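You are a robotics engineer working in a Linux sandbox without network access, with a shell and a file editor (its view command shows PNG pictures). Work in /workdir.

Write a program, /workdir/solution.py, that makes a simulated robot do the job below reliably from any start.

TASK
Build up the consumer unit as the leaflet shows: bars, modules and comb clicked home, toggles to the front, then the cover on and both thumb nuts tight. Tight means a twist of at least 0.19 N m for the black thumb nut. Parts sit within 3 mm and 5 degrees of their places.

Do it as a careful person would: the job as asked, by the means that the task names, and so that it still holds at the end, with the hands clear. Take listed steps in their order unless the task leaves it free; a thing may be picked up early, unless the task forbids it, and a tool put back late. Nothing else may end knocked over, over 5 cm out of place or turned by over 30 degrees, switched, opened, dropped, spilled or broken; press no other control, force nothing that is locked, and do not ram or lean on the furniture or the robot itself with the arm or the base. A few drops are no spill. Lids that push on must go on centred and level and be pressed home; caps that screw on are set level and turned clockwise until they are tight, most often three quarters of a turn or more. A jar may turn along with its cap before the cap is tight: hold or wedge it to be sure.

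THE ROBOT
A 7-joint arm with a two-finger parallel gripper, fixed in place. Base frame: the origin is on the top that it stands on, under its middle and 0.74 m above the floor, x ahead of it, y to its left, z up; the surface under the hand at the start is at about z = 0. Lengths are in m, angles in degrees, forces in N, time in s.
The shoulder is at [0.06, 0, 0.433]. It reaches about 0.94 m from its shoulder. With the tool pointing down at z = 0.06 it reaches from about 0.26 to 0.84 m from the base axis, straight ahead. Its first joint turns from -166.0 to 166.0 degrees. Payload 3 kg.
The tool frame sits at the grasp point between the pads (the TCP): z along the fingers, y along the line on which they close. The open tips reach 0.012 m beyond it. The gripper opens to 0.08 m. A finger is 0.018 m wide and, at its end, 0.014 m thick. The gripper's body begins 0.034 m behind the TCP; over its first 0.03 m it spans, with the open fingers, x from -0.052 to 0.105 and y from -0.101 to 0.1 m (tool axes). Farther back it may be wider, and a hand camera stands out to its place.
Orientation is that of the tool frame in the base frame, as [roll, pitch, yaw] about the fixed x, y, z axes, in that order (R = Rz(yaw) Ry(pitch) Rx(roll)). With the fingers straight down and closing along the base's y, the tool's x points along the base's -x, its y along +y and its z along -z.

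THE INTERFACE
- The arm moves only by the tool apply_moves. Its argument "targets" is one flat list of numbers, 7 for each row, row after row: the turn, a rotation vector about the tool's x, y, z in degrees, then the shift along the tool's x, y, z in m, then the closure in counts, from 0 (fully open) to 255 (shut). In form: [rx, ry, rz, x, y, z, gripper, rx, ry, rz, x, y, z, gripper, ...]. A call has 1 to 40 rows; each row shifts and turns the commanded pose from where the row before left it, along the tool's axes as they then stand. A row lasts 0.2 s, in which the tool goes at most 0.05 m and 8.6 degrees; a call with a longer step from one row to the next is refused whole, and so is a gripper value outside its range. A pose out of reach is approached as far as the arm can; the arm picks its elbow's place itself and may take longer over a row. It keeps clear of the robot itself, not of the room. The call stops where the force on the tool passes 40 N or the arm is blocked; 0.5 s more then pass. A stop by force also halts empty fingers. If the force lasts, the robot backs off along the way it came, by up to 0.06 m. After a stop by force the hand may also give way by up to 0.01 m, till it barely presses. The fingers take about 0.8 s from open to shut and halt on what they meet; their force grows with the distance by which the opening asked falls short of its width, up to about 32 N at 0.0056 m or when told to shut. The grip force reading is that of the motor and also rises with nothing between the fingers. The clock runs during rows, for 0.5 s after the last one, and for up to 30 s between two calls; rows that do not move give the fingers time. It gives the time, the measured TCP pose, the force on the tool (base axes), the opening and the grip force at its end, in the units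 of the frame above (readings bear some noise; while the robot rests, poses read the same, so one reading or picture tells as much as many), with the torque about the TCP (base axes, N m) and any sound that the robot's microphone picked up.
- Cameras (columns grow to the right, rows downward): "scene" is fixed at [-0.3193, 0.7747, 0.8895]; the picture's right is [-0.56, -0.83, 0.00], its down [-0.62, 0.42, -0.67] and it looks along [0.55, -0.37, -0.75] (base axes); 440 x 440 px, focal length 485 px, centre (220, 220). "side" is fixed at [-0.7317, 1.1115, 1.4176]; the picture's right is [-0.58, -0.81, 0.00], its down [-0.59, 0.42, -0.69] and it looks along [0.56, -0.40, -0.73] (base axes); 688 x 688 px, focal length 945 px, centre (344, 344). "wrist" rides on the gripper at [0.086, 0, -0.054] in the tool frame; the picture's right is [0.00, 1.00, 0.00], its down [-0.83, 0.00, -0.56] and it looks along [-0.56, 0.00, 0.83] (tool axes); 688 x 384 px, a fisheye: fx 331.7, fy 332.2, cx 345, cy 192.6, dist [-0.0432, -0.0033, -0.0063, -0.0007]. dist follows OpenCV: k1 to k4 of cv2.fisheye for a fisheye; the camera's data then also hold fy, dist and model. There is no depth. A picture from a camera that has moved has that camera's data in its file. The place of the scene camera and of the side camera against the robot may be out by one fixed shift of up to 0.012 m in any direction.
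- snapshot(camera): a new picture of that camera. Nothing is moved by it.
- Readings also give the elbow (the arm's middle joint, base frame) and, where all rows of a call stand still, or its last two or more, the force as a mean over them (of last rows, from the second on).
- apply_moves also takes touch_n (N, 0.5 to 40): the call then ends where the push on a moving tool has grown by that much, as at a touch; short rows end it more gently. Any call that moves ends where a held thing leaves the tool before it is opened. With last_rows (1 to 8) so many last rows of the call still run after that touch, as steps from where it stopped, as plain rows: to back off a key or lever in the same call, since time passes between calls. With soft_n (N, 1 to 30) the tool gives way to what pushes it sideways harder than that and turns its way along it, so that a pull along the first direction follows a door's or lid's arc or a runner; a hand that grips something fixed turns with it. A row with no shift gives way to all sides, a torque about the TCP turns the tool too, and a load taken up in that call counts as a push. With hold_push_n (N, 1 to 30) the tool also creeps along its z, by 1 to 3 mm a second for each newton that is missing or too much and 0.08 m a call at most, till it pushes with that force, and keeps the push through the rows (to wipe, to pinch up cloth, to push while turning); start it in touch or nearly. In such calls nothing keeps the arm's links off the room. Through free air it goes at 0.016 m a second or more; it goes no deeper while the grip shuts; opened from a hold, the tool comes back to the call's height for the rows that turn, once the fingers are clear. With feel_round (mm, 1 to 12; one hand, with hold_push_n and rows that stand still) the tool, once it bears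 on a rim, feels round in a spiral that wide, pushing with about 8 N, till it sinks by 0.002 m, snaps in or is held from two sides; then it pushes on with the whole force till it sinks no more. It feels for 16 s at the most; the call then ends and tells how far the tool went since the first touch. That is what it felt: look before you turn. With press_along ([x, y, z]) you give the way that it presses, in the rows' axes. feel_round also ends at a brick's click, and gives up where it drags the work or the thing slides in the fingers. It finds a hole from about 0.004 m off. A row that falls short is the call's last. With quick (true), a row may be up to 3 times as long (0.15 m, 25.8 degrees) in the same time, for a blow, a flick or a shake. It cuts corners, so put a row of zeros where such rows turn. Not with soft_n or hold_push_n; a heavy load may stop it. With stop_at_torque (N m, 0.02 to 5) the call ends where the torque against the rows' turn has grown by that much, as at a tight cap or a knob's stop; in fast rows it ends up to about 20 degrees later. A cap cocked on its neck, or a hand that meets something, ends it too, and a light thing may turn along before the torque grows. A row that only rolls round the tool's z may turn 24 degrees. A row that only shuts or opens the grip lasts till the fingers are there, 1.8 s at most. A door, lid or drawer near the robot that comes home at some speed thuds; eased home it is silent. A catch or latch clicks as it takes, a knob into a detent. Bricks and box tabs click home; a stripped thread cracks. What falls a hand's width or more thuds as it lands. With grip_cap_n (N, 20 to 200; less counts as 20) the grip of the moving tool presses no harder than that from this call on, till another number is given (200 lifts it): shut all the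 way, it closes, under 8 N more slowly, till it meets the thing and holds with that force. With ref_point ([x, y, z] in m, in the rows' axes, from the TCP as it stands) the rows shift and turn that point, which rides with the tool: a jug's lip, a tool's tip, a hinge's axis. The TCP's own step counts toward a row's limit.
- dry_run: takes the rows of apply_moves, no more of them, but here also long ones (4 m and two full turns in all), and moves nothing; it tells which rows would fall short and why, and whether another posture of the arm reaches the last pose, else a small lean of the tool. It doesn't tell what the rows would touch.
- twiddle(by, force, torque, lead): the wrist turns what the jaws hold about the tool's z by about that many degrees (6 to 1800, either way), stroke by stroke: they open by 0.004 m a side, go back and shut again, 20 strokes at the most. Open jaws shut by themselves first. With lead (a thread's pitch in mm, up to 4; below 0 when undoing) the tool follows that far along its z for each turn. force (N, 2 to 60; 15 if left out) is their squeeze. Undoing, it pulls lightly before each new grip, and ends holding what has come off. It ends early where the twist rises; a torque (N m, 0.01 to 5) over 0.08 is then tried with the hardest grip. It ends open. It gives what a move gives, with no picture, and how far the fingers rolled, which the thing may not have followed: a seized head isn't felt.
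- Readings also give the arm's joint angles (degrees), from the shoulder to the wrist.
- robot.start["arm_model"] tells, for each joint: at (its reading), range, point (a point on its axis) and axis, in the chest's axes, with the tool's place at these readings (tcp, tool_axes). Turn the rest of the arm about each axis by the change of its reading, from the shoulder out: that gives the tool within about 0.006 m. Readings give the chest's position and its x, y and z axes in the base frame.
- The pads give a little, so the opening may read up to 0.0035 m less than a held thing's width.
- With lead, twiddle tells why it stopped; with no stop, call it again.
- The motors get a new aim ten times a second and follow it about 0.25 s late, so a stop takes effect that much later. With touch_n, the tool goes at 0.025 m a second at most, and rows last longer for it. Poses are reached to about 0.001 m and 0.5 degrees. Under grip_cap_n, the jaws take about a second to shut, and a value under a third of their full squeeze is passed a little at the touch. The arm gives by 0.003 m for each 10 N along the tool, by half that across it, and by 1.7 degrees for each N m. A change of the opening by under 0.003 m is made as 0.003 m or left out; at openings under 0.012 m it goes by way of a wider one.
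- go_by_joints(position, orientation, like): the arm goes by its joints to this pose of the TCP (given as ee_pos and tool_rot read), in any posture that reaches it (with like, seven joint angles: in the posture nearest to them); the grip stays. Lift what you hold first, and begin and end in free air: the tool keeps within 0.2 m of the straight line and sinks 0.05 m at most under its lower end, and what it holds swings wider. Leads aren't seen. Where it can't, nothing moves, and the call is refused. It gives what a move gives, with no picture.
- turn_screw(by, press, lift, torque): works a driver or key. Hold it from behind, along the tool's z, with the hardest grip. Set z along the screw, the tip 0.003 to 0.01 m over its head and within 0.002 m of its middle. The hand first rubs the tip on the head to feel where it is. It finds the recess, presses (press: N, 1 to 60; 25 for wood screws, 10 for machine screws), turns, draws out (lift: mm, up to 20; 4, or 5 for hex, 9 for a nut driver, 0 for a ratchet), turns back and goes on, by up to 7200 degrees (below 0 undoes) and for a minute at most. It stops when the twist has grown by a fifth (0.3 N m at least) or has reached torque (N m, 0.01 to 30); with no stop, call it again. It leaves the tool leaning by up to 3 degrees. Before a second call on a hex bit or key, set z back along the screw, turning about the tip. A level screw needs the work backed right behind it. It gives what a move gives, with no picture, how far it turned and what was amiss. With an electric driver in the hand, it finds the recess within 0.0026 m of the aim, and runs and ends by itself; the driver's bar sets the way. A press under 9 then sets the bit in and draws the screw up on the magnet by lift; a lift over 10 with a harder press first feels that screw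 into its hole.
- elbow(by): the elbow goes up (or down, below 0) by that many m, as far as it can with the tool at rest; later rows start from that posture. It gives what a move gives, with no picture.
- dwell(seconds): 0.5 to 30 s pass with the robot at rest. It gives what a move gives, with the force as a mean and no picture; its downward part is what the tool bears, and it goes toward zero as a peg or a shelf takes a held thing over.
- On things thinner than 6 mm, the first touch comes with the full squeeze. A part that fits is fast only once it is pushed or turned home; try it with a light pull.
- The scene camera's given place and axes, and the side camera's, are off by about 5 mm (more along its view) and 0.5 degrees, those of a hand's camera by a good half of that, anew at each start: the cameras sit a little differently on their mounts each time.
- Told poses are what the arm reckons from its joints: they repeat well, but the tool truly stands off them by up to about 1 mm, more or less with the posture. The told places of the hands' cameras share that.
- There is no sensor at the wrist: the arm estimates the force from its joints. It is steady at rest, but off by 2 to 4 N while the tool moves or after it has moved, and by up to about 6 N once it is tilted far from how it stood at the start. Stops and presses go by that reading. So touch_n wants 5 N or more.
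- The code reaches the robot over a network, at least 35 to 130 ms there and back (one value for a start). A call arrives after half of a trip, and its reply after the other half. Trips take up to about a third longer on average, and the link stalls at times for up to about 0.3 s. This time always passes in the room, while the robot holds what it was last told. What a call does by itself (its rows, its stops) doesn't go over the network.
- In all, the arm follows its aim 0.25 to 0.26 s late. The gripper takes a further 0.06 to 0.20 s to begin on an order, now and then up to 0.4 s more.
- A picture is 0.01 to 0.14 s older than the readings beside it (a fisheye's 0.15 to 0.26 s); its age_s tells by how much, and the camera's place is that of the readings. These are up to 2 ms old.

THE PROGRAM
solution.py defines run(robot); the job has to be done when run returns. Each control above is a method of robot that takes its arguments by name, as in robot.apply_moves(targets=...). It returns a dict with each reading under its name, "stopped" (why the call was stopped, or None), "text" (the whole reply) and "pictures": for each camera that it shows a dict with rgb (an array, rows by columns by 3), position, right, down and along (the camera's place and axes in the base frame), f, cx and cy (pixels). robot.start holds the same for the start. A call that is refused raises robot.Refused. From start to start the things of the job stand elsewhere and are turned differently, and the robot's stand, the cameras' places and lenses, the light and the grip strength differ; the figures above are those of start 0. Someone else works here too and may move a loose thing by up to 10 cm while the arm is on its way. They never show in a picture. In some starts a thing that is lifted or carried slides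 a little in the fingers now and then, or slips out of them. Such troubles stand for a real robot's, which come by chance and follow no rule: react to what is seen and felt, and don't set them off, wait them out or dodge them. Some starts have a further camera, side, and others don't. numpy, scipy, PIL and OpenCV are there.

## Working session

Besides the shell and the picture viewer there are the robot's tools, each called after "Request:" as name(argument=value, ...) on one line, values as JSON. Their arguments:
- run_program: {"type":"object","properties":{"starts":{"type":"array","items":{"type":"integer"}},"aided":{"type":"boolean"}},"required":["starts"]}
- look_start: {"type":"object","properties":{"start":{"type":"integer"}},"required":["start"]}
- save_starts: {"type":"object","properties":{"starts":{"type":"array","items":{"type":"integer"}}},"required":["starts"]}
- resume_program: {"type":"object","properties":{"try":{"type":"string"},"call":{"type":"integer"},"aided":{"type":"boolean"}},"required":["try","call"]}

Start 0 reads:
time_s: 0.0
ee_pos: [0.476, 0.2947, 0.3277]
tool_rot: [-180.0, 0.0, -179.9]
wrist_force: [0.0, 0.0, 0.0]
torque: [0.0, 0.0, 0.0]
finger_gap: 0.0799
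grasp_force: 0.1
joint angles: [34.7, 1.5, 0.5, 133.2, 0.0, 45.2, 35.2]
elbow: [0.134, 0.0528, 0.7469]
chest position: [0.0002, -0.0, 0.4329]
chest axes: [[1.0, 0.0004, 0.0], [-0.0004, 1.0, 0.0], [0.0, 0.0, 1.0]]
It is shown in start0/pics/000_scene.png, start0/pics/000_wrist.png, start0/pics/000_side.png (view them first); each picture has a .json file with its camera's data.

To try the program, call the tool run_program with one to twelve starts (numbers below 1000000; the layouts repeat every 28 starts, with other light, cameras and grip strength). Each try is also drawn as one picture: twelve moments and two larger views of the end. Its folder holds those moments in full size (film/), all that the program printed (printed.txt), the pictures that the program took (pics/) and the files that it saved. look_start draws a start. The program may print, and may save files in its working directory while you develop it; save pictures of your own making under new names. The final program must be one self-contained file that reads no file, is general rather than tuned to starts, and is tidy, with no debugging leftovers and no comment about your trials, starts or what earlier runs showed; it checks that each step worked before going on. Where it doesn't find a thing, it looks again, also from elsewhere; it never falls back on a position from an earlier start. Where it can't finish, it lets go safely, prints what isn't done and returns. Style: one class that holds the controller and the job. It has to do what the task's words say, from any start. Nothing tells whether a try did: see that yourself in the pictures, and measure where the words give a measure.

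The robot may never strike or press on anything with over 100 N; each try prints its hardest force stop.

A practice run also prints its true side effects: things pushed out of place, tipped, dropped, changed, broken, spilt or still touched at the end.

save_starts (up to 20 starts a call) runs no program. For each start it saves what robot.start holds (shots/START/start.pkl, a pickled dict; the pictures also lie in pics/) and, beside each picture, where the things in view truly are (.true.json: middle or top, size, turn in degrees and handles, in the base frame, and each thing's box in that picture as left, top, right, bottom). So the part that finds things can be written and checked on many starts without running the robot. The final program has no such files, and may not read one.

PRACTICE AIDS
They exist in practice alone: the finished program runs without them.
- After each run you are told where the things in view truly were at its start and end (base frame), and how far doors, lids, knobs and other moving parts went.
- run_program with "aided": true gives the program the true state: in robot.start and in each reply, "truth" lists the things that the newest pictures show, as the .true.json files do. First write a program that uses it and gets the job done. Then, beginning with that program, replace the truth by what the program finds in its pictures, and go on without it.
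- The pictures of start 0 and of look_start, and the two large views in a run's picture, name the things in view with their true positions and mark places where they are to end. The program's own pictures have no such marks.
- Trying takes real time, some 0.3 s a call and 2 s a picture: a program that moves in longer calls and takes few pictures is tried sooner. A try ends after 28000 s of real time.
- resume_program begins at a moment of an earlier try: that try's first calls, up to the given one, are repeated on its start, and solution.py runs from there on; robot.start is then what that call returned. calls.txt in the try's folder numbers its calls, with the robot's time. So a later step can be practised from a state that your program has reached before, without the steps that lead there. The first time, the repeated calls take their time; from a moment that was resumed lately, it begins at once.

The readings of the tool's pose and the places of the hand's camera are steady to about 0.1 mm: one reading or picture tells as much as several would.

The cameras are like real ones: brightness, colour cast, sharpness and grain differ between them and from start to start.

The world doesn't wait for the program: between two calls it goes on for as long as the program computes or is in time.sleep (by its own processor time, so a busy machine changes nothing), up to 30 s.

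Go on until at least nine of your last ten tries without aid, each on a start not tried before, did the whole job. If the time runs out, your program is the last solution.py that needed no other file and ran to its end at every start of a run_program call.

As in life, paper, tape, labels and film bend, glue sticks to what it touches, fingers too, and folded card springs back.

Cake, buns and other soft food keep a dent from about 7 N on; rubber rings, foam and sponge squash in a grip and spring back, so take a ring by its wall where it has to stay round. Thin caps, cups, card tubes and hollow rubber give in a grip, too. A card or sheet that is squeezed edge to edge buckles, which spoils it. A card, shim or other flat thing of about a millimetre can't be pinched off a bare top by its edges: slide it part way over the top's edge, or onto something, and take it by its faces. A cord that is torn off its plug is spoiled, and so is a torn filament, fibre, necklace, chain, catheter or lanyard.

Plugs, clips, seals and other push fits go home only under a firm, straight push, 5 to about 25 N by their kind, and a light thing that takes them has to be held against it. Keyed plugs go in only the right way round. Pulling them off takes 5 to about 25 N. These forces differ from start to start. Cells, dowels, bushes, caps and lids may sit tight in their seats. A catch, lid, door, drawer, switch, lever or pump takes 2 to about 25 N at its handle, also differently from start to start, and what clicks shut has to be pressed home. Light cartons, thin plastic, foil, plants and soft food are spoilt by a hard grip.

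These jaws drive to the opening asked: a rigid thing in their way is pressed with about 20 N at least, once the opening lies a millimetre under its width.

```bash
cd /workdir; ls -laR . | head -50; cat start0/pics/*.json; nproc; free -g; python3 -c "import cv2, scipy, numpy; print(cv2.__version__, scipy.__version__, numpy.__version__)"; pip list 2>/dev/null
```

```text
.:
total 16
drwxr-xr-x  4 agent agent 4096 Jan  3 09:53 .
drwxr-xr-x 22 root  root  4096 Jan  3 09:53 ..
drwxr-xr-x  2 agent agent 4096 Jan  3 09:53 pics
drwxr-xr-x  3 agent agent 4096 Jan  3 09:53 start0

./pics:
total 8
drwxr-xr-x 2 agent agent 4096 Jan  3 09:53 .
drwxr-xr-x 4 agent agent 4096 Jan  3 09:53 ..

./start0:
total 12
drwxr-xr-x 3 agent agent 4096 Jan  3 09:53 .
drwxr-xr-x 4 agent agent 4096 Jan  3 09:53 ..
drwxr-xr-x 2 agent agent 4096 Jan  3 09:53 pics

./start0/pics:
total 1572
drwxr-xr-x 2 agent agent   4096 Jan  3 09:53 .
drwxr-xr-x 3 agent agent   4096 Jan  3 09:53 ..
-rw-r--r-- 1 agent agent    200 Jan  1  1970 000_scene.json
-rw-r--r-- 1 agent agent 345874 Jan  1  1970 000_scene.png
-rw-r--r-- 1 agent agent    199 Jan  1  1970 000_side.json
-rw-r--r-- 1 agent agent 813813 Jan  1  1970 000_side.png
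-rw-r--r-- 1 agent agent    274 Jan  1  1970 000_wrist.json
-rw-r--r-- 1 agent agent 423345 Jan  1  1970 000_wrist.png
{"position": [-0.3193, 0.7747, 0.8895], "right": [-0.5577, -0.8301, 0.0], "down": [-0.6196, 0.4162, -0.6655], "along": [0.5524, -0.3711, -0.7464], "f": 485.3, "cx": 220.0, "cy": 220.0, "age_s": 0.066}{"position": [-0.7317, 1.1115, 1.4176], "right": [-0.5838, -0.8119, 0.0], "down": [-0.5901, 0.4243, -0.6869], "along": [0.5577, -0.401, -0.7268], "f": 945.1, "cx": 344.0, "cy": 344.0, "age_s": 0.085}{"position": [0.3896, 0.2932, 0.3803], "right": [-0.0009, 1.0, 0.0008], "down": [0.8265, 0.0003, 0.5631], "along": [0.5631, 0.0012, -0.8265], "f": 331.7, "cx": 345.0, "cy": 192.6, "fy": 332.2, "dist": [-0.0432, -0.0033, -0.0063, -0.0007], "model": "fisheye", "age_s": 0.157}2
               total        used        free      shared  buff/cache   available
Mem:               3           0           3           0           0           3
Swap:              0           0           0
4.12.0 1.16.1 2.3.5
```

View /workdir/start0/pics/000_scene.png

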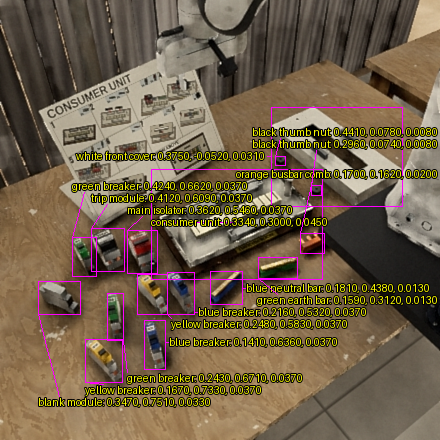

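View /workdir/start0/pics/000_wrist.png

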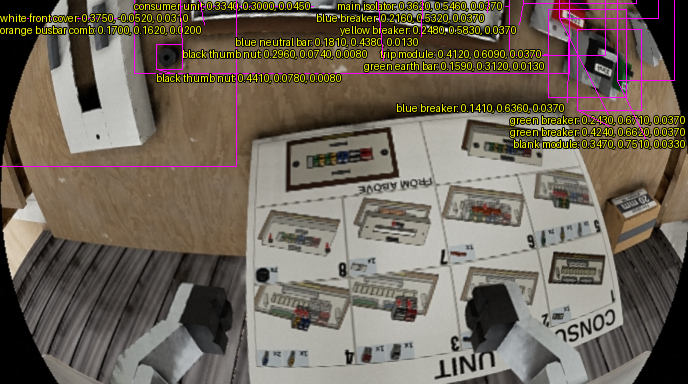

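View /workdir/start0/pics/000_side.png

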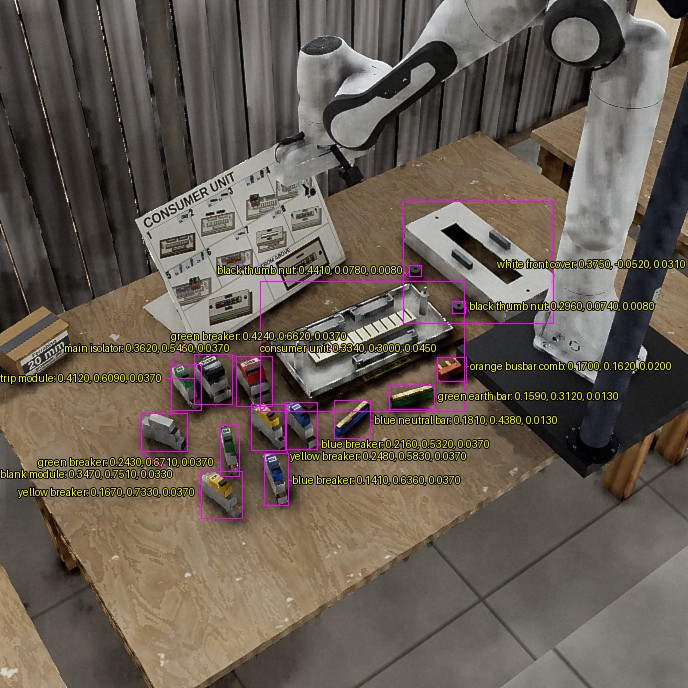

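Request:
save_starts(starts=[0,1,2,3,4,5,6,7,8,9,10,11,12,13])

```text
shots/0: start.pkl, pics/000_scene.true.json, pics/000_wrist.true.json, pics/000_side.true.json
shots/1: start.pkl, pics/000_scene.true.json, pics/000_wrist.true.json, pics/000_side.true.json
shots/2: start.pkl, pics/000_scene.true.json, pics/000_wrist.true.json, pics/000_side.true.json
shots/3: start.pkl, pics/000_scene.true.json, pics/000_wrist.true.json, pics/000_side.true.json
shots/4: start.pkl, pics/000_scene.true.json, pics/000_wrist.true.json, pics/000_side.true.json
shots/5: start.pkl, pics/000_scene.true.json, pics/000_wrist.true.json, pics/000_side.true.json
shots/6: start.pkl, pics/000_scene.true.json, pics/000_wrist.true.json, pics/000_side.true.json
shots/7: start.pkl, pics/000_scene.true.json, pics/000_wrist.true.json, pics/000_side.true.json
shots/8: start.pkl, pics/000_scene.true.json, pics/000_wrist.true.json, pics/000_side.true.json
shots/9: start.pkl, pics/000_scene.true.json, pics/000_wrist.true.json, pics/000_side.true.json
shots/10: start.pkl, pics/000_scene.true.json, pics/000_wrist.true.json, pics/000_side.true.json
shots/11: start.pkl, pics/000_scene.true.json, pics/000_wrist.true.json, pics/000_side.true.json
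shots/12: start.pkl, pics/000_scene.true.json, pics/000_wrist.true.json, pics/000_side.true.json
shots/13: start.pkl, pics/000_scene.true.json, pics/000_wrist.true.json, pics/000_side.true.json
```

Request:
look_start(start=1)

```text
time_s: 0.0
ee_pos: [0.4851, 0.0001, 0.3057]
tool_rot: [180.0, 0.0, -180.0]
wrist_force: [0.0, 0.0, 0.0]
torque: [0.0, 0.0, 0.0]
finger_gap: 0.08
grasp_force: 0.1
joint angles: [-0.4, -9.3, 0.5, 150.1, 0.1, 39.2, 0.0]
elbow: [0.0911, 0.0009, 0.758]
chest position: [-0.0001, 0.0, 0.433]
chest axes: [[1.0, -0.0002, 0.0], [0.0002, 1.0, 0.0], [0.0, 0.0, 1.0]]
pictures: runs/002_start1/pics/000_scene.png, runs/002_start1/pics/000_wrist.png, runs/002_start1/pics/000_side.png
```

```bash
cd /workdir; ls shots/0 shots/0/pics; cat shots/0/pics/000_side.true.json; echo; python3 -c "
import pickle
d=pickle.load(open('shots/0/start.pkl','rb'))
for k,v in d.items():
    if k!='pictures': print(k, ':', v)
    else:
        for n,p in v.items(): print(n,{a:(b if a!='rgb' else b.shape) for a,b in p.items()})
"
```

```text
shots/0:
pics
start.pkl

shots/0/pics:
000_scene.json
000_scene.png
000_scene.true.json
000_side.json
000_side.png
000_side.true.json
000_wrist.json
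000_wrist.png
000_wrist.true.json
{"time_s": 0.0, "things": [{"name": "consumer unit", "centre": [0.334, 0.3, 0.045], "size": [0.37, 0.2, 0.089], "yaw": -94.0, "tilt": 0, "foot_top_z": [0.0, 0.089], "box": [260, 281, 464, 411]}, {"name": "white front cover", "centre": [0.375, -0.052, 0.031], "size": [0.34, 0.16, 0.062], "yaw": 1.0, "tilt": 0, "foot_top_z": [0.0, 0.062], "handles": [[0.375, -0.107, 0.054], [0.374, 0.003, 0.054]], "box": [403, 201, 553, 323]}, {"name": "main isolator", "centre": [0.362, 0.546, 0.037], "size": [0.038, 0.082, 0.073], "yaw": -98.0, "tilt": 0, "foot_top_z": [0.0, 0.073], "box": [236, 356, 272, 406]}, {"name": "trip module", "centre": [0.412, 0.609, 0.037], "size": [0.038, 0.082, 0.073], "yaw": -92.0, "tilt": 0, "foot_top_z": [0.0, 0.073], "box": [194, 354, 232, 404]}, {"name": "blue breaker", "centre": [0.216, 0.532, 0.037], "size": [0.018, 0.082, 0.073], "yaw": -91.0, "tilt": 0, "foot_top_z": [0.0, 0.073], "box": [285, 402, 317, 449]}, {"name": "blue breaker", "centre": [0.141, 0.636, 0.037], "size": [0.018, 0.082, 0.073], "yaw": -105.0, "tilt": 0, "foot_top_z": [0.0, 0.073], "box": [264, 453, 288, 505]}, {"name": "yellow breaker", "centre": [0.248, 0.583, 0.037], "size": [0.018, 0.082, 0.073], "yaw": -84.0, "tilt": 0, "foot_top_z": [0.0, 0.073], "box": [251, 404, 286, 450]}, {"name": "green breaker", "centre": [0.243, 0.671, 0.037], "size": [0.018, 0.082, 0.073], "yaw": -110.0, "tilt": 0, "foot_top_z": [0.0, 0.073], "box": [220, 425, 239, 476]}, {"name": "yellow breaker", "centre": [0.167, 0.733, 0.037], "size": [0.018, 0.082, 0.073], "yaw": -77.0, "tilt": 0, "foot_top_z": [0.0, 0.073], "box": [201, 471, 242, 518]}, {"name": "green breaker", "centre": [0.424, 0.662, 0.037], "size": [0.018, 0.082, 0.073], "yaw": -92.0, "tilt": 0, "foot_top_z":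 [0.0, 0.073], "box": [171, 364, 201, 410]}, {"name": "blank module", "centre": [0.347, 0.751, 0.033], "size": [0.018, 0.082, 0.065], "yaw": -59.0, "tilt": 0, "foot_top_z": [0.0, 0.065], "box": [141, 413, 187, 451]}, {"name": "blue neutral bar", "centre": [0.181, 0.438, 0.013], "size": [0.09, 0.014, 0.026], "yaw": -76.0, "tilt": 0, "foot_top_z": [0.0, 0.026], "box": [334, 400, 370, 438]}, {"name": "green earth bar", "centre": [0.159, 0.312, 0.013], "size": [0.09, 0.014, 0.026], "yaw": -105.0, "tilt": 0, "foot_top_z": [0.0, 0.026], "box": [389, 385, 434, 409]}, {"name": "orange busbar comb", "centre": [0.17, 0.162, 0.02], "size": [0.14, 0.027, 0.04], "yaw": -95.0, "tilt": 0, "foot_top_z": [0.0, 0.04], "box": [437, 357, 466, 381]}, {"name": "black thumb nut", "centre": [0.296, 0.074, 0.008], "size": [0.026, 0.025, 0.016], "yaw": -91.0, "tilt": 0, "foot_top_z": [0.0, 0.016], "box": [452, 301, 465, 313]}, {"name": "black thumb nut", "centre": [0.441, 0.078, 0.008], "size": [0.026, 0.025, 0.016], "yaw": -78.0, "tilt": 0, "foot_top_z": [0.0, 0.016], "box": [409, 265, 421, 276]}]}
stopped : None
text : time_s: 0.0
ee_pos: [0.476, 0.2947, 0.3277]
tool_rot: [-180.0, 0.0, -179.9]
wrist_force: [0.0, 0.0, 0.0]
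torque: [0.0, 0.0, 0.0]
finger_gap: 0.0799
grasp_force: 0.1
joint angles: [34.7, 1.5, 0.5, 133.2, 0.0, 45.2, 35.2]
elbow: [0.134, 0.0528, 0.7469]
chest position: [0.0002, -0.0, 0.4329]
chest axes: [[1.0, 0.0004, 0.0], [-0.0004, 1.0, 0.0], [0.0, 0.0, 1.0]]
time_s : 0.0
ee_pos : [0.476, 0.2947, 0.3277]
tool_rot : [-180.0, 0.0, -179.9]
wrist_force : [0.0, 0.0, 0.0]
torque : [0.0, 0.0, 0.0]
finger_gap : 0.0799
grasp_force : 0.1
joint angles : [34.7, 1.5, 0.5, 133.2, 0.0, 45.2, 35.2]
elbow : [0.134, 0.0528, 0.7469]
chest position : [0.0002, -0.0, 0.4329]
chest axes : [[1.0, 0.0004, 0.0], [-0.0004, 1.0, 0.0], [0.0, 0.0, 1.0]]
scene {'position': array([-0.3193,  0.7747,  0.8895]), 'right': array([-0.5577, -0.8301,  0.    ]), 'down': array([-0.6196,  0.4162, -0.6655]), 'along': array([ 0.5524, -0.3711, -0.7464]), 'f': 485.3, 'cx': 220.0, 'cy': 220.0, 'age_s': 0.066, 'rgb': (440, 440, 3)}
wrist {'position': array([0.3896, 0.2932, 0.3803]), 'right': array([-9.e-04,  1.e+00,  8.e-04]), 'down': array([8.265e-01, 3.000e-04, 5.631e-01]), 'along': array([ 0.5631,  0.0012, -0.8265]), 'f': 331.7, 'cx': 345.0, 'cy': 192.6, 'fy': 332.2, 'dist': array([-0.0432, -0.0033, -0.0063, -0.0007]), 'model': 'fisheye', 'age_s': 0.157, 'rgb': (384, 688, 3)}
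side {'position': array([-0.7317,  1.1115,  1.4176]), 'right': array([-0.5838, -0.8119,  0.    ]), 'down': array([-0.5901,  0.4243, -0.6869]), 'along': array([ 0.5577, -0.401 , -0.7268]), 'f': 945.1, 'cx': 344.0, 'cy': 344.0, 'age_s': 0.085, 'rgb': (688, 688, 3)}
arm_model : {'at': [34.73, 1.54, 0.55, 133.25, -0.03, 45.18, 35.24], 'range': [[-164.0, 164.0], [-99.0, 99.0], [-164.0, 164.0], [6.0, 174.0], [-164.0, 164.0], [-33.0, 179.0], [-209.0, 119.0]], 'point': [[0.06, 0.0, 0.0], [0.06, 0.0, 0.0], [0.067, 0.0049, 0.3159], [0.1343, 0.0525, 0.3137], [0.4042, 0.2435, 0.1017], [0.4042, 0.2435, 0.1017], [0.4761, 0.2944, -0.0053]], 'axis': [[0.0, 0.0, 1.0], [-0.5698, 0.8218, 0.0], [0.0221, 0.0153, 0.9996], [-0.5776, 0.8163, 0.0003], [0.5792, 0.41, -0.7045], [-0.5779, 0.8161, -0.0001], [0.0004, 0.0002, -1.0]], 'slides': [False, False, False, False, False, False, False], 'tcp': [0.4761, 0.2944, -0.1053], 'tool_axes': [[-1.0, -0.0011, -0.0004], [-0.0011, 1.0, 0.0002], [0.0004, 0.0002, -1.0]]}
```

View /workdir/runs/002_start1/pics/000_side.png

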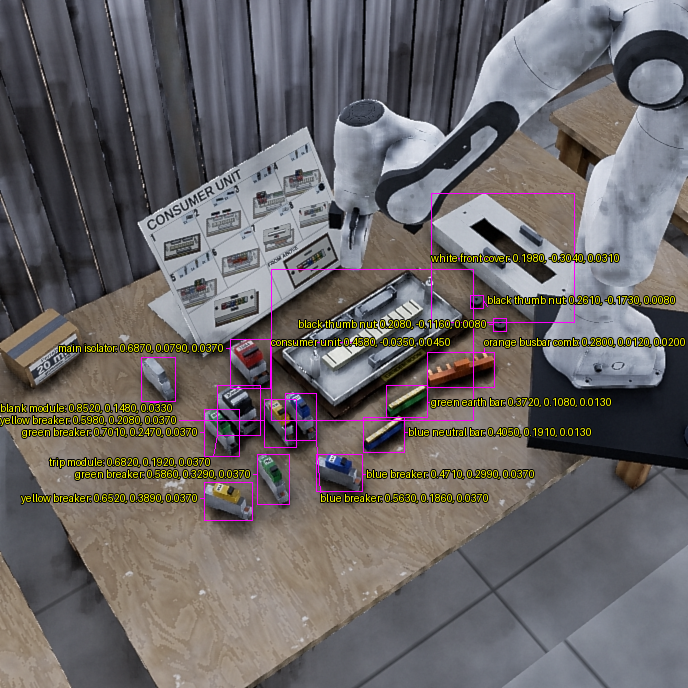

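View /workdir/runs/002_start1/pics/000_wrist.png

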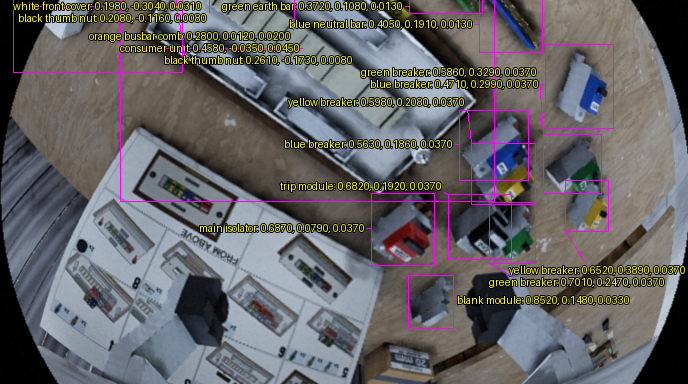

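Request:
save_starts(starts=[14,15,16,17,18,19,20,21,22,23,24,25,26,27,28,29])

```text
shots/14: start.pkl, pics/000_scene.true.json, pics/000_wrist.true.json, pics/000_side.true.json
shots/15: start.pkl, pics/000_scene.true.json, pics/000_wrist.true.json, pics/000_side.true.json
shots/16: start.pkl, pics/000_scene.true.json, pics/000_wrist.true.json, pics/000_side.true.json
shots/17: start.pkl, pics/000_scene.true.json, pics/000_wrist.true.json, pics/000_side.true.json
shots/18: start.pkl, pics/000_scene.true.json, pics/000_wrist.true.json, pics/000_side.true.json
shots/19: start.pkl, pics/000_scene.true.json, pics/000_wrist.true.json, pics/000_side.true.json
shots/20: start.pkl, pics/000_scene.true.json, pics/000_wrist.true.json, pics/000_side.true.json
shots/21: start.pkl, pics/000_scene.true.json, pics/000_wrist.true.json, pics/000_side.true.json
shots/22: start.pkl, pics/000_scene.true.json, pics/000_wrist.true.json, pics/000_side.true.json
shots/23: start.pkl, pics/000_scene.true.json, pics/000_wrist.true.json, pics/000_side.true.json
shots/24: start.pkl, pics/000_scene.true.json, pics/000_wrist.true.json, pics/000_side.true.json
shots/25: start.pkl, pics/000_scene.true.json, pics/000_wrist.true.json, pics/000_side.true.json
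shots/26: start.pkl, pics/000_scene.true.json, pics/000_wrist.true.json, pics/000_side.true.json
shots/27: start.pkl, pics/000_scene.true.json, pics/000_wrist.true.json, pics/000_side.true.json
shots/28: start.pkl, pics/000_scene.true.json, pics/000_wrist.true.json, pics/000_side.true.json
shots/29: start.pkl, pics/000_scene.true.json, pics/000_wrist.true.json, pics/000_side.true.json
```

```bash
cd /workdir; cat > /tmp/lay.py <<'E'
import json,pickle,numpy as np,cv2
for s in range(30):
    d=pickle.load(open(f'shots/{s}/start.pkl','rb'))
    T={}
    import glob
    f=f'shots/{s}/pics/000_scene.true.json'
    th=json.load(open(f))['things']
    cu=[t for t in th if t['name']=='consumer unit'][0]
    print(s,list(d['pictures']),d['ee_pos'],d['tool_rot'],'CU',cu['centre'],cu['yaw'],len(th), np.round(d['pictures']['scene']['position'],2), d['pictures']['scene']['f'])
E
python3 /tmp/lay.py
```

```text
0 ['scene', 'wrist', 'side'] [0.476, 0.2947, 0.3277] [-180.0, 0.0, -179.9] CU [0.334, 0.3, 0.045] -94.0 16 [-0.32  0.77  0.89] 485.3
1 ['scene', 'wrist', 'side'] [0.4851, 0.0001, 0.3057] [180.0, 0.0, -180.0] CU [0.458, -0.035, 0.045] -130.0 16 [0.6  0.65 0.94] 449.7
2 ['scene', 'wrist', 'side'] [0.4701, -0.122, 0.3185] [180.0, 0.0, -180.0] CU [0.452, -0.044, 0.045] -142.0 16 [0.39 1.02 1.08] 566.8
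3 ['scene', 'wrist', 'side'] [0.4568, 0.1675, 0.2723] [179.9, -0.2, 179.9] CU [0.439, -0.023, 0.045] -132.0 16 [ 0.57 -0.95  1.14] 587.8
4 ['scene', 'wrist', 'side'] [0.3776, 0.2936, 0.3001] [-180.0, 0.0, -180.0] CU [0.367, 0.283, 0.045] -89.0 16 [-0.26  0.98  1.26] 604.4
5 ['scene', 'wrist', 'side'] [0.4238, 0.1689, 0.3053] [180.0, 0.0, -179.9] CU [0.359, 0.295, 0.045] -90.0 16 [-0.17  1.02  0.75] 444.1
6 ['scene', 'wrist', 'side'] [0.1576, 0.4077, 0.2552] [179.9, 0.0, 180.0] CU [0.344, 0.306, 0.045] -92.0 16 [-0.25  1.03  0.67] 449.1
7 ['scene', 'wrist', 'side'] [0.1116, 0.4221, 0.2662] [-179.8, 0.0, -179.9] CU [0.334, 0.289, 0.045] -94.0 16 [0.13 1.12 0.76] 436.3
8 ['scene', 'wrist', 'side'] [0.5348, 0.1641, 0.2827] [-180.0, 0.0, -180.0] CU [0.472, -0.038, 0.045] -133.0 16 [0.61 1.13 0.97] 604.4
9 ['scene', 'wrist', 'side'] [0.3613, 0.2772, 0.255] [180.0, -0.1, 179.9] CU [0.454, -0.029, 0.045] -134.0 16 [ 1.01 -0.21  0.91] 379.8
10 ['scene', 'wrist', 'side'] [0.5081, -0.2121, 0.3038] [-180.0, 0.0, 180.0] CU [0.458, 0.091, 0.045] -135.0 16 [0.45 0.81 0.98] 499.9
11 ['scene', 'wrist', 'side'] [0.4259, -0.2465, 0.2901] [180.0, -0.1, -180.0] CU [0.466, -0.056, 0.045] -135.0 16 [0.79 1.1  0.88] 604.4
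12 ['scene', 'wrist', 'side'] [0.4024, 0.293, 0.2855] [-180.0, 0.0, -180.0] CU [0.466, -0.059, 0.045] -134.0 16 [0.62 0.84 0.67] 505.3
13 ['scene', 'wrist', 'side'] [0.132, 0.4666, 0.2664] [-180.0, 0.0, -179.9] CU [0.339, 0.304, 0.045] -87.0 16 [-0.51  1.13  0.99] 604.4
14 ['scene', 'wrist', 'side'] [0.3605, -0.229, 0.2909] [180.0, 0.0, -180.0] CU [0.453, -0.041, 0.045] -135.0 16 [0.72 0.84 0.67] 491.7
15 ['scene', 'wrist', 'side'] [0.3678, 0.3316, 0.3296] [-180.0, 0.0, -179.9] CU [0.44, -0.046, 0.045] -136.0 16 [0.7  0.83 0.77] 507.1
16 ['scene', 'wrist', 'side'] [0.0805, 0.4109, 0.2885] [-179.9, 0.0, -179.9] CU [0.339, 0.29, 0.045] -85.0 16 [-0.46  1.25  0.86] 604.4
17 ['scene', 'wrist', 'side'] [0.4843, -0.0211, 0.2922] [180.0, -0.1, 180.0] CU [0.294, -0.378, 0.045] 176.0 16 [ 0.88 -0.03  0.94] 460.0
18 ['scene', 'wrist', 'side'] [0.5169, 0.2151, 0.2872] [180.0, 0.0, -179.9] CU [0.358, 0.277, 0.045] -90.0 16 [0.01 0.92 0.88] 499.5
19 ['scene', 'wrist', 'side'] [0.3498, 0.3931, 0.3435] [-179.9, 0.0, 180.0] CU [0.325, 0.295, 0.045] -88.0 16 [-0.19  0.85  0.9 ] 468.5
20 ['scene', 'wrist', 'side'] [0.3328, 0.3866, 0.2871] [180.0, 0.0, 180.0] CU [0.352, 0.282, 0.045] -92.0 16 [-0.03  1.08  0.81] 453.2
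21 ['scene', 'wrist', 'side'] [0.3601, -0.2462, 0.3433] [-180.0, 0.0, 179.9] CU [0.472, -0.042, 0.045] -137.0 16 [0.62 0.86 1.23] 604.4
22 ['scene', 'wrist', 'side'] [0.5379, -0.0865, 0.2681] [-180.0, 0.1, 179.9] CU [0.456, -0.05, 0.045] -140.0 16 [0.51 0.66 0.94] 491.7
23 ['scene', 'wrist', 'side'] [0.4674, 0.1289, 0.2906] [-179.9, 0.1, -180.0] CU [0.452, -0.036, 0.045] -133.0 16 [1.17 0.92 0.87] 604.4
24 ['scene', 'wrist', 'side'] [0.5073, -0.2369, 0.2447] [180.0, 0.0, -179.9] CU [0.464, -0.056, 0.045] -133.0 16 [0.45 0.9  1.18] 604.4
25 ['scene', 'wrist', 'side'] [0.2973, 0.3155, 0.2672] [-180.0, 0.0, -179.9] CU [0.466, -0.053, 0.045] -140.0 16 [0.73 0.68 0.91] 507.0
26 ['scene', 'wrist', 'side'] [0.2714, 0.3548, 0.257] [-180.0, 0.0, -179.9] CU [0.335, 0.299, 0.045] -89.0 16 [0.15 0.93 0.96] 460.9
27 ['scene', 'wrist', 'side'] [0.437, 0.3392, 0.2844] [-180.0, 0.0, -180.0] CU [0.363, 0.309, 0.045] -90.0 16 [0.01 0.97 0.9 ] 540.5
28 ['scene', 'wrist', 'side'] [-0.0447, 0.4832, 0.2528] [-180.0, 0.0, -180.0] CU [0.334, 0.3, 0.045] -94.0 16 [-0.2   0.76  0.98] 563.7
29 ['scene', 'wrist', 'side'] [0.4301, -0.1405, 0.2882] [-180.0, 0.0, 179.9] CU [0.458, -0.035, 0.045] -130.0 16 [0.29 0.81 0.8 ] 511.4
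```

```bash
cd /workdir; mkdir -p v; cat > /tmp/m.py <<'E'
import json,pickle,numpy as np,cv2
def mont(ims,nc):
    while len(ims)%nc: ims.append(np.zeros_like(ims[0]))
    return np.vstack([np.hstack(ims[i:i+nc]) for i in range(0,len(ims),nc)])
for name,rng in (('a',range(0,6)),('b',range(6,12))):
    ims=[]
    for s in rng:
        d=pickle.load(open(f'shots/{s}/start.pkl','rb'))
        im=d['pictures']['side']['rgb'][:,:,::-1].copy()
        im=cv2.resize(im,(688,688))
        cv2.putText(im,str(s),(10,30),0,1,(0,255,255),2)
        ims.append(im)
    cv2.imwrite(f'v/side_{name}.png',mont(ims,3))
d=pickle.load(open(f'shots/0/start.pkl','rb'))
im=d['pictures']['wrist']['rgb'][:,:,::-1]
cv2.imwrite('v/leaf0.png',cv2.resize(im[100:,230:640][::-1,::-1],None,fx=4,fy=4,interpolation=cv2.INTER_CUBIC))
E
python3 /tmp/m.py
```

```text
(no output)
```

View /workdir/v/side_a.png

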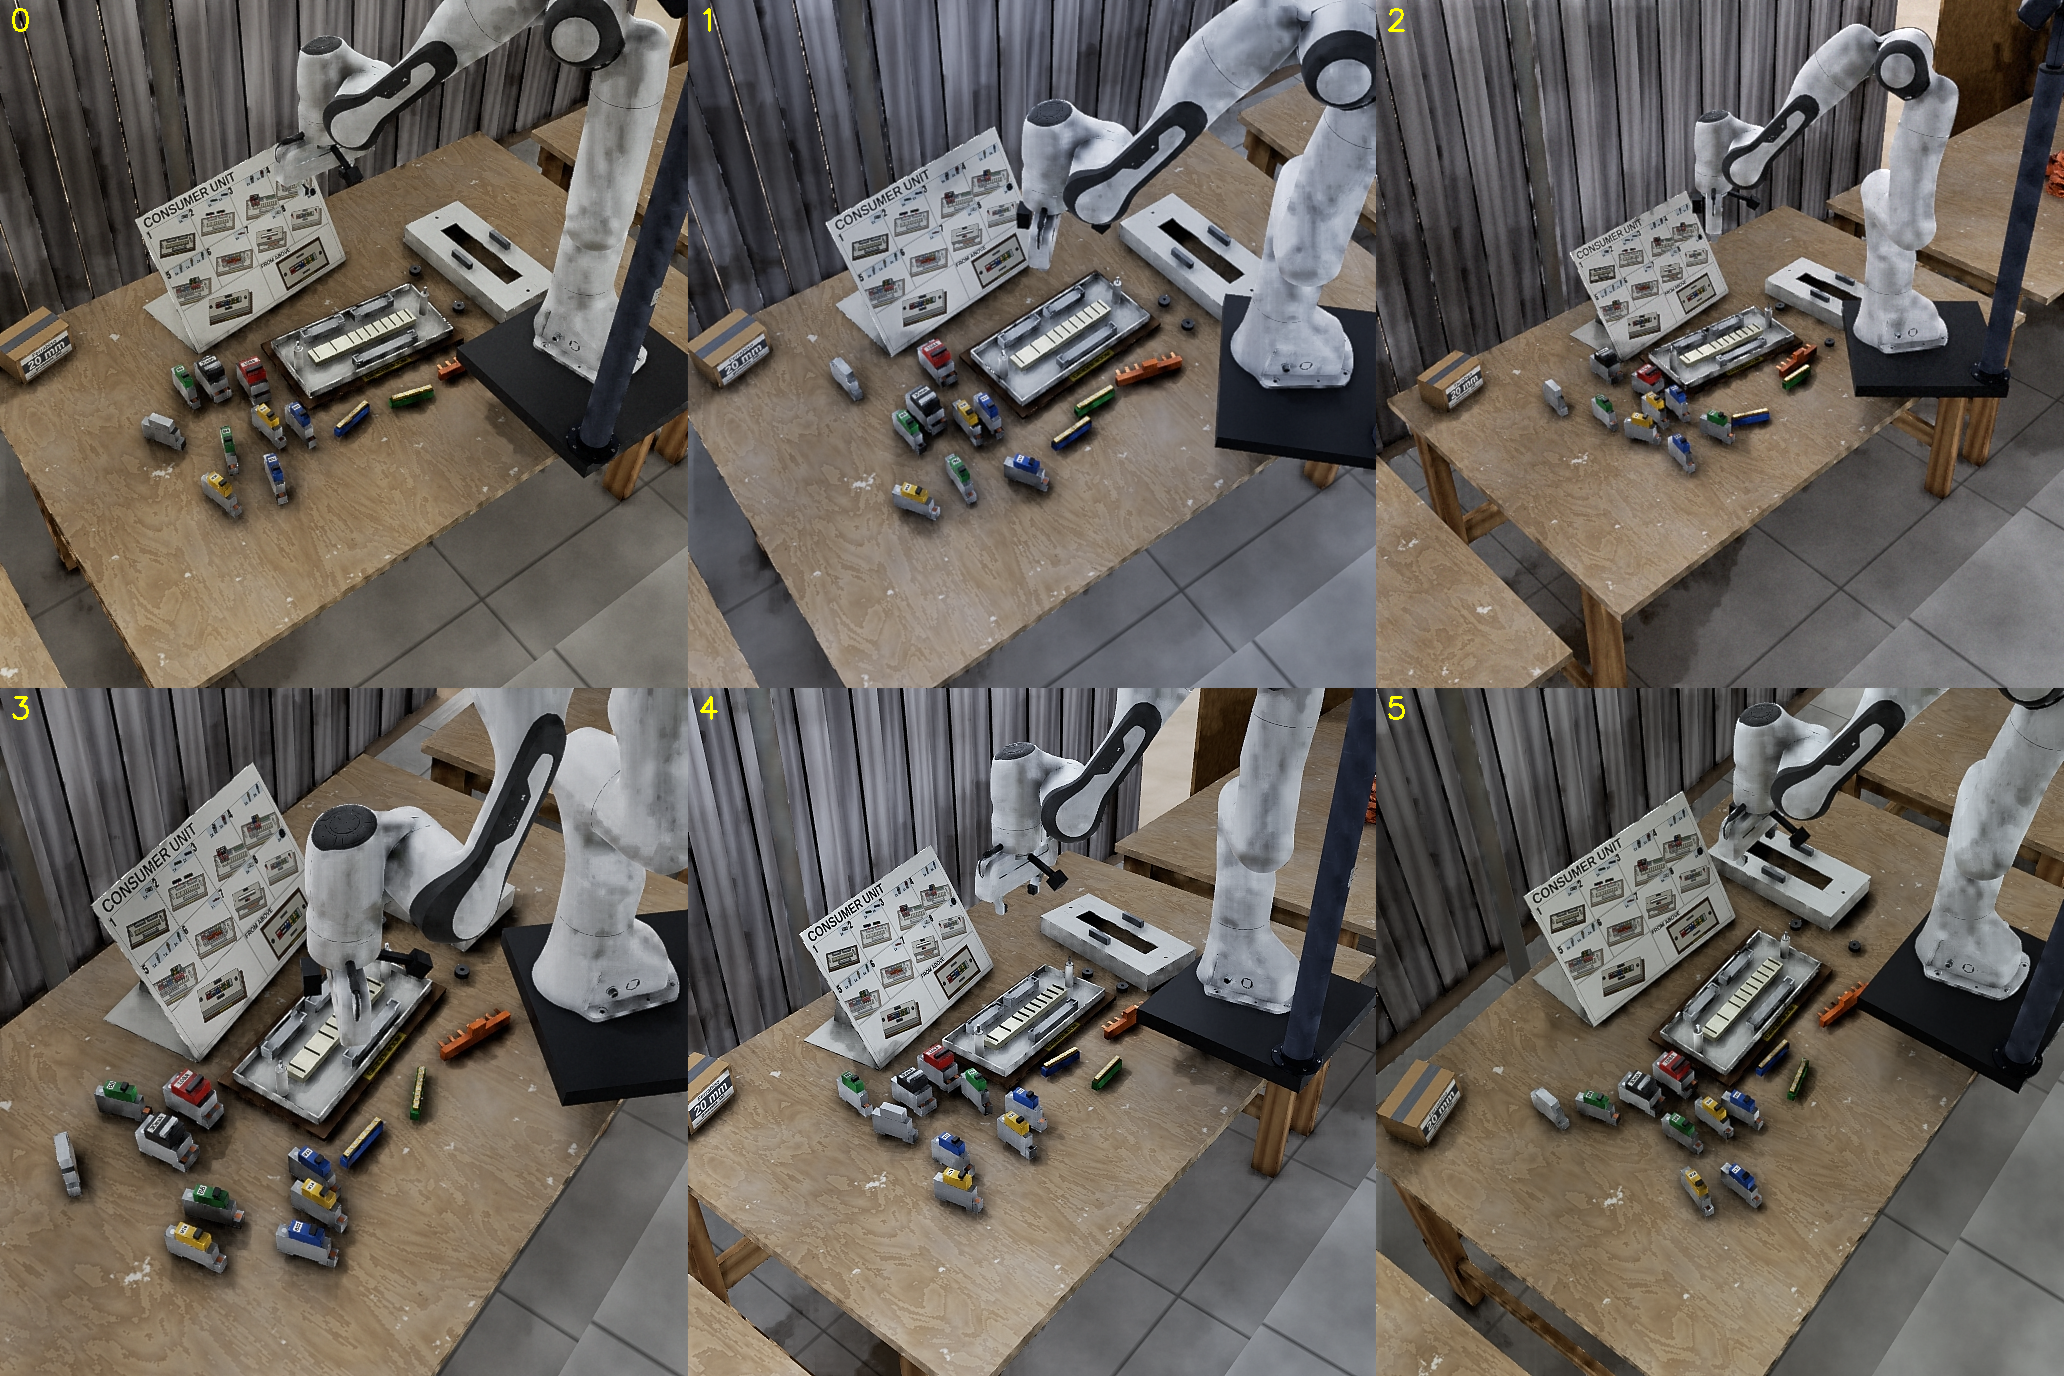

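View /workdir/v/leaf0.png

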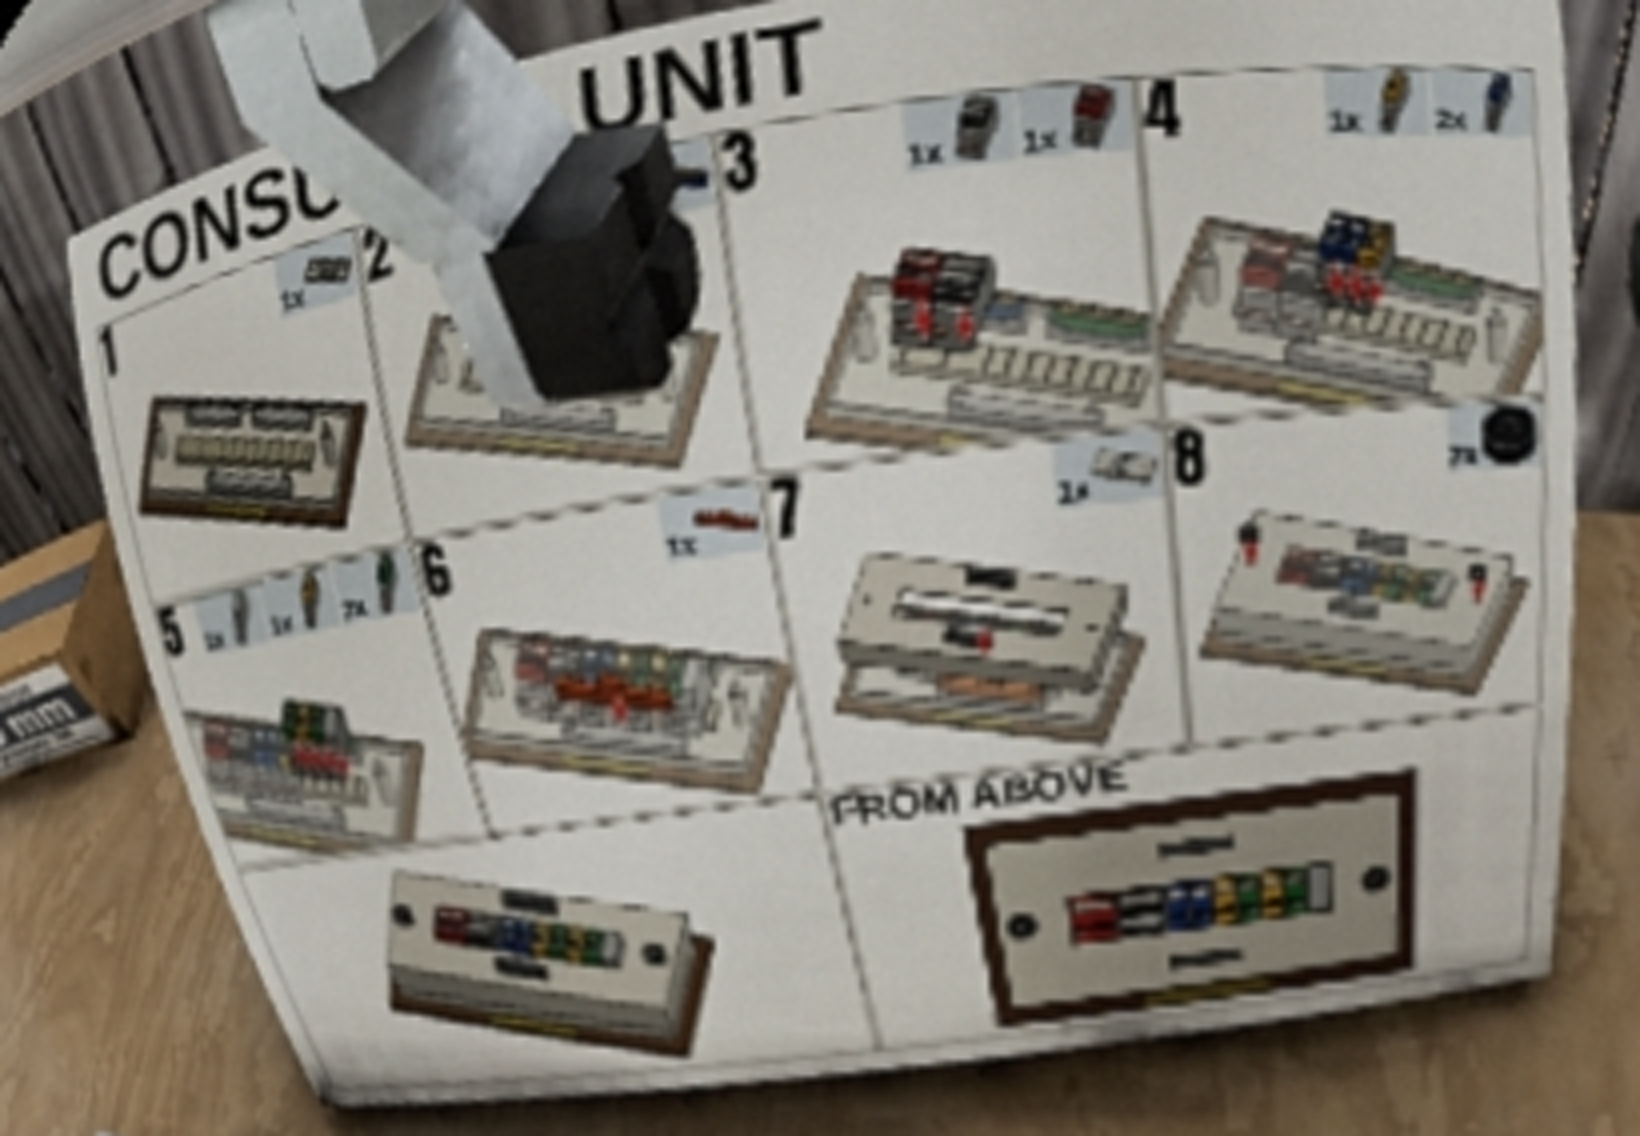

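```bash
cd /workdir; cat > /tmp/m.py <<'E'
import json,pickle,numpy as np,cv2
def mont(ims,nc):
    while len(ims)%nc: ims.append(np.zeros_like(ims[0]))
    return np.vstack([np.hstack(ims[i:i+nc]) for i in range(0,len(ims),nc)])
ims=[]
for s in range(12):
    d=pickle.load(open(f'shots/{s}/start.pkl','rb'))
    im=d['pictures']['wrist']['rgb'][::-1,::-1,::-1].copy()
    cv2.putText(im,str(s),(10,30),0,1,(0,255,255),2)
    ims.append(im)
cv2.imwrite(f'v/wr.png',mont(ims,3))
# layouts in the unit frame
ims=[]
for s in range(28):
    th={}
    L=json.load(open(f'shots/{s}/pics/000_scene.true.json'))['things']
    cu=[t for t in L if t['name']=='consumer unit'][0]
    a=np.radians(cu['yaw']); R=np.array([[np.cos(a),-np.sin(a)],[np.sin(a),np.cos(a)]]); c=np.array(cu['centre'][:2])
    im=np.full((300,500,3),255,np.uint8)
    P=lambda p:(int(280+p[0]*420),int(100-p[1]*420))
    col={'main':(0,0,255),'trip':(0,0,0),'blue':(255,0,0),'yell':(0,200,255),'gree':(0,160,0),'blan':(150,150,150),'oran':(0,120,255)}
    for t in L:
        p=R.T@(np.array(t['centre'][:2])-c); b=np.radians(t['yaw']-cu['yaw']); Q=np.array([[np.cos(b),-np.sin(b)],[np.sin(b),np.cos(b)]])
        pts=[P(p+Q@(np.array(k)*np.array(t['size'][:2])/2)) for k in ((1,1),(1,-1),(-1,-1),(-1,1))]
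        cv2.polylines(im,[np.array(pts)],True,col.get(t['name'][:4],(60,60,60)),1)
        cv2.circle(im,P(p+Q@np.array([0,-t['size'][1]/2])),2,(255,0,255),-1)
    b=R.T@(-c); cv2.circle(im,P(b),10,(0,0,0),2); cv2.line(im,P(b),P(b+R.T@np.array([.1,0])),(0,0,0),2)
    cv2.circle(im,P(b),int(.84*420),(200,200,0),1);cv2.circle(im,P(b),int(.26*420),(200,200,0),1)
    cv2.putText(im,str(s),(10,30),0,1,(0,0,0),2)
    ims.append(im)
cv2.imwrite(f'v/lay.png',mont(ims,4))
E
python3 /tmp/m.py
```

```text
(no output)
```

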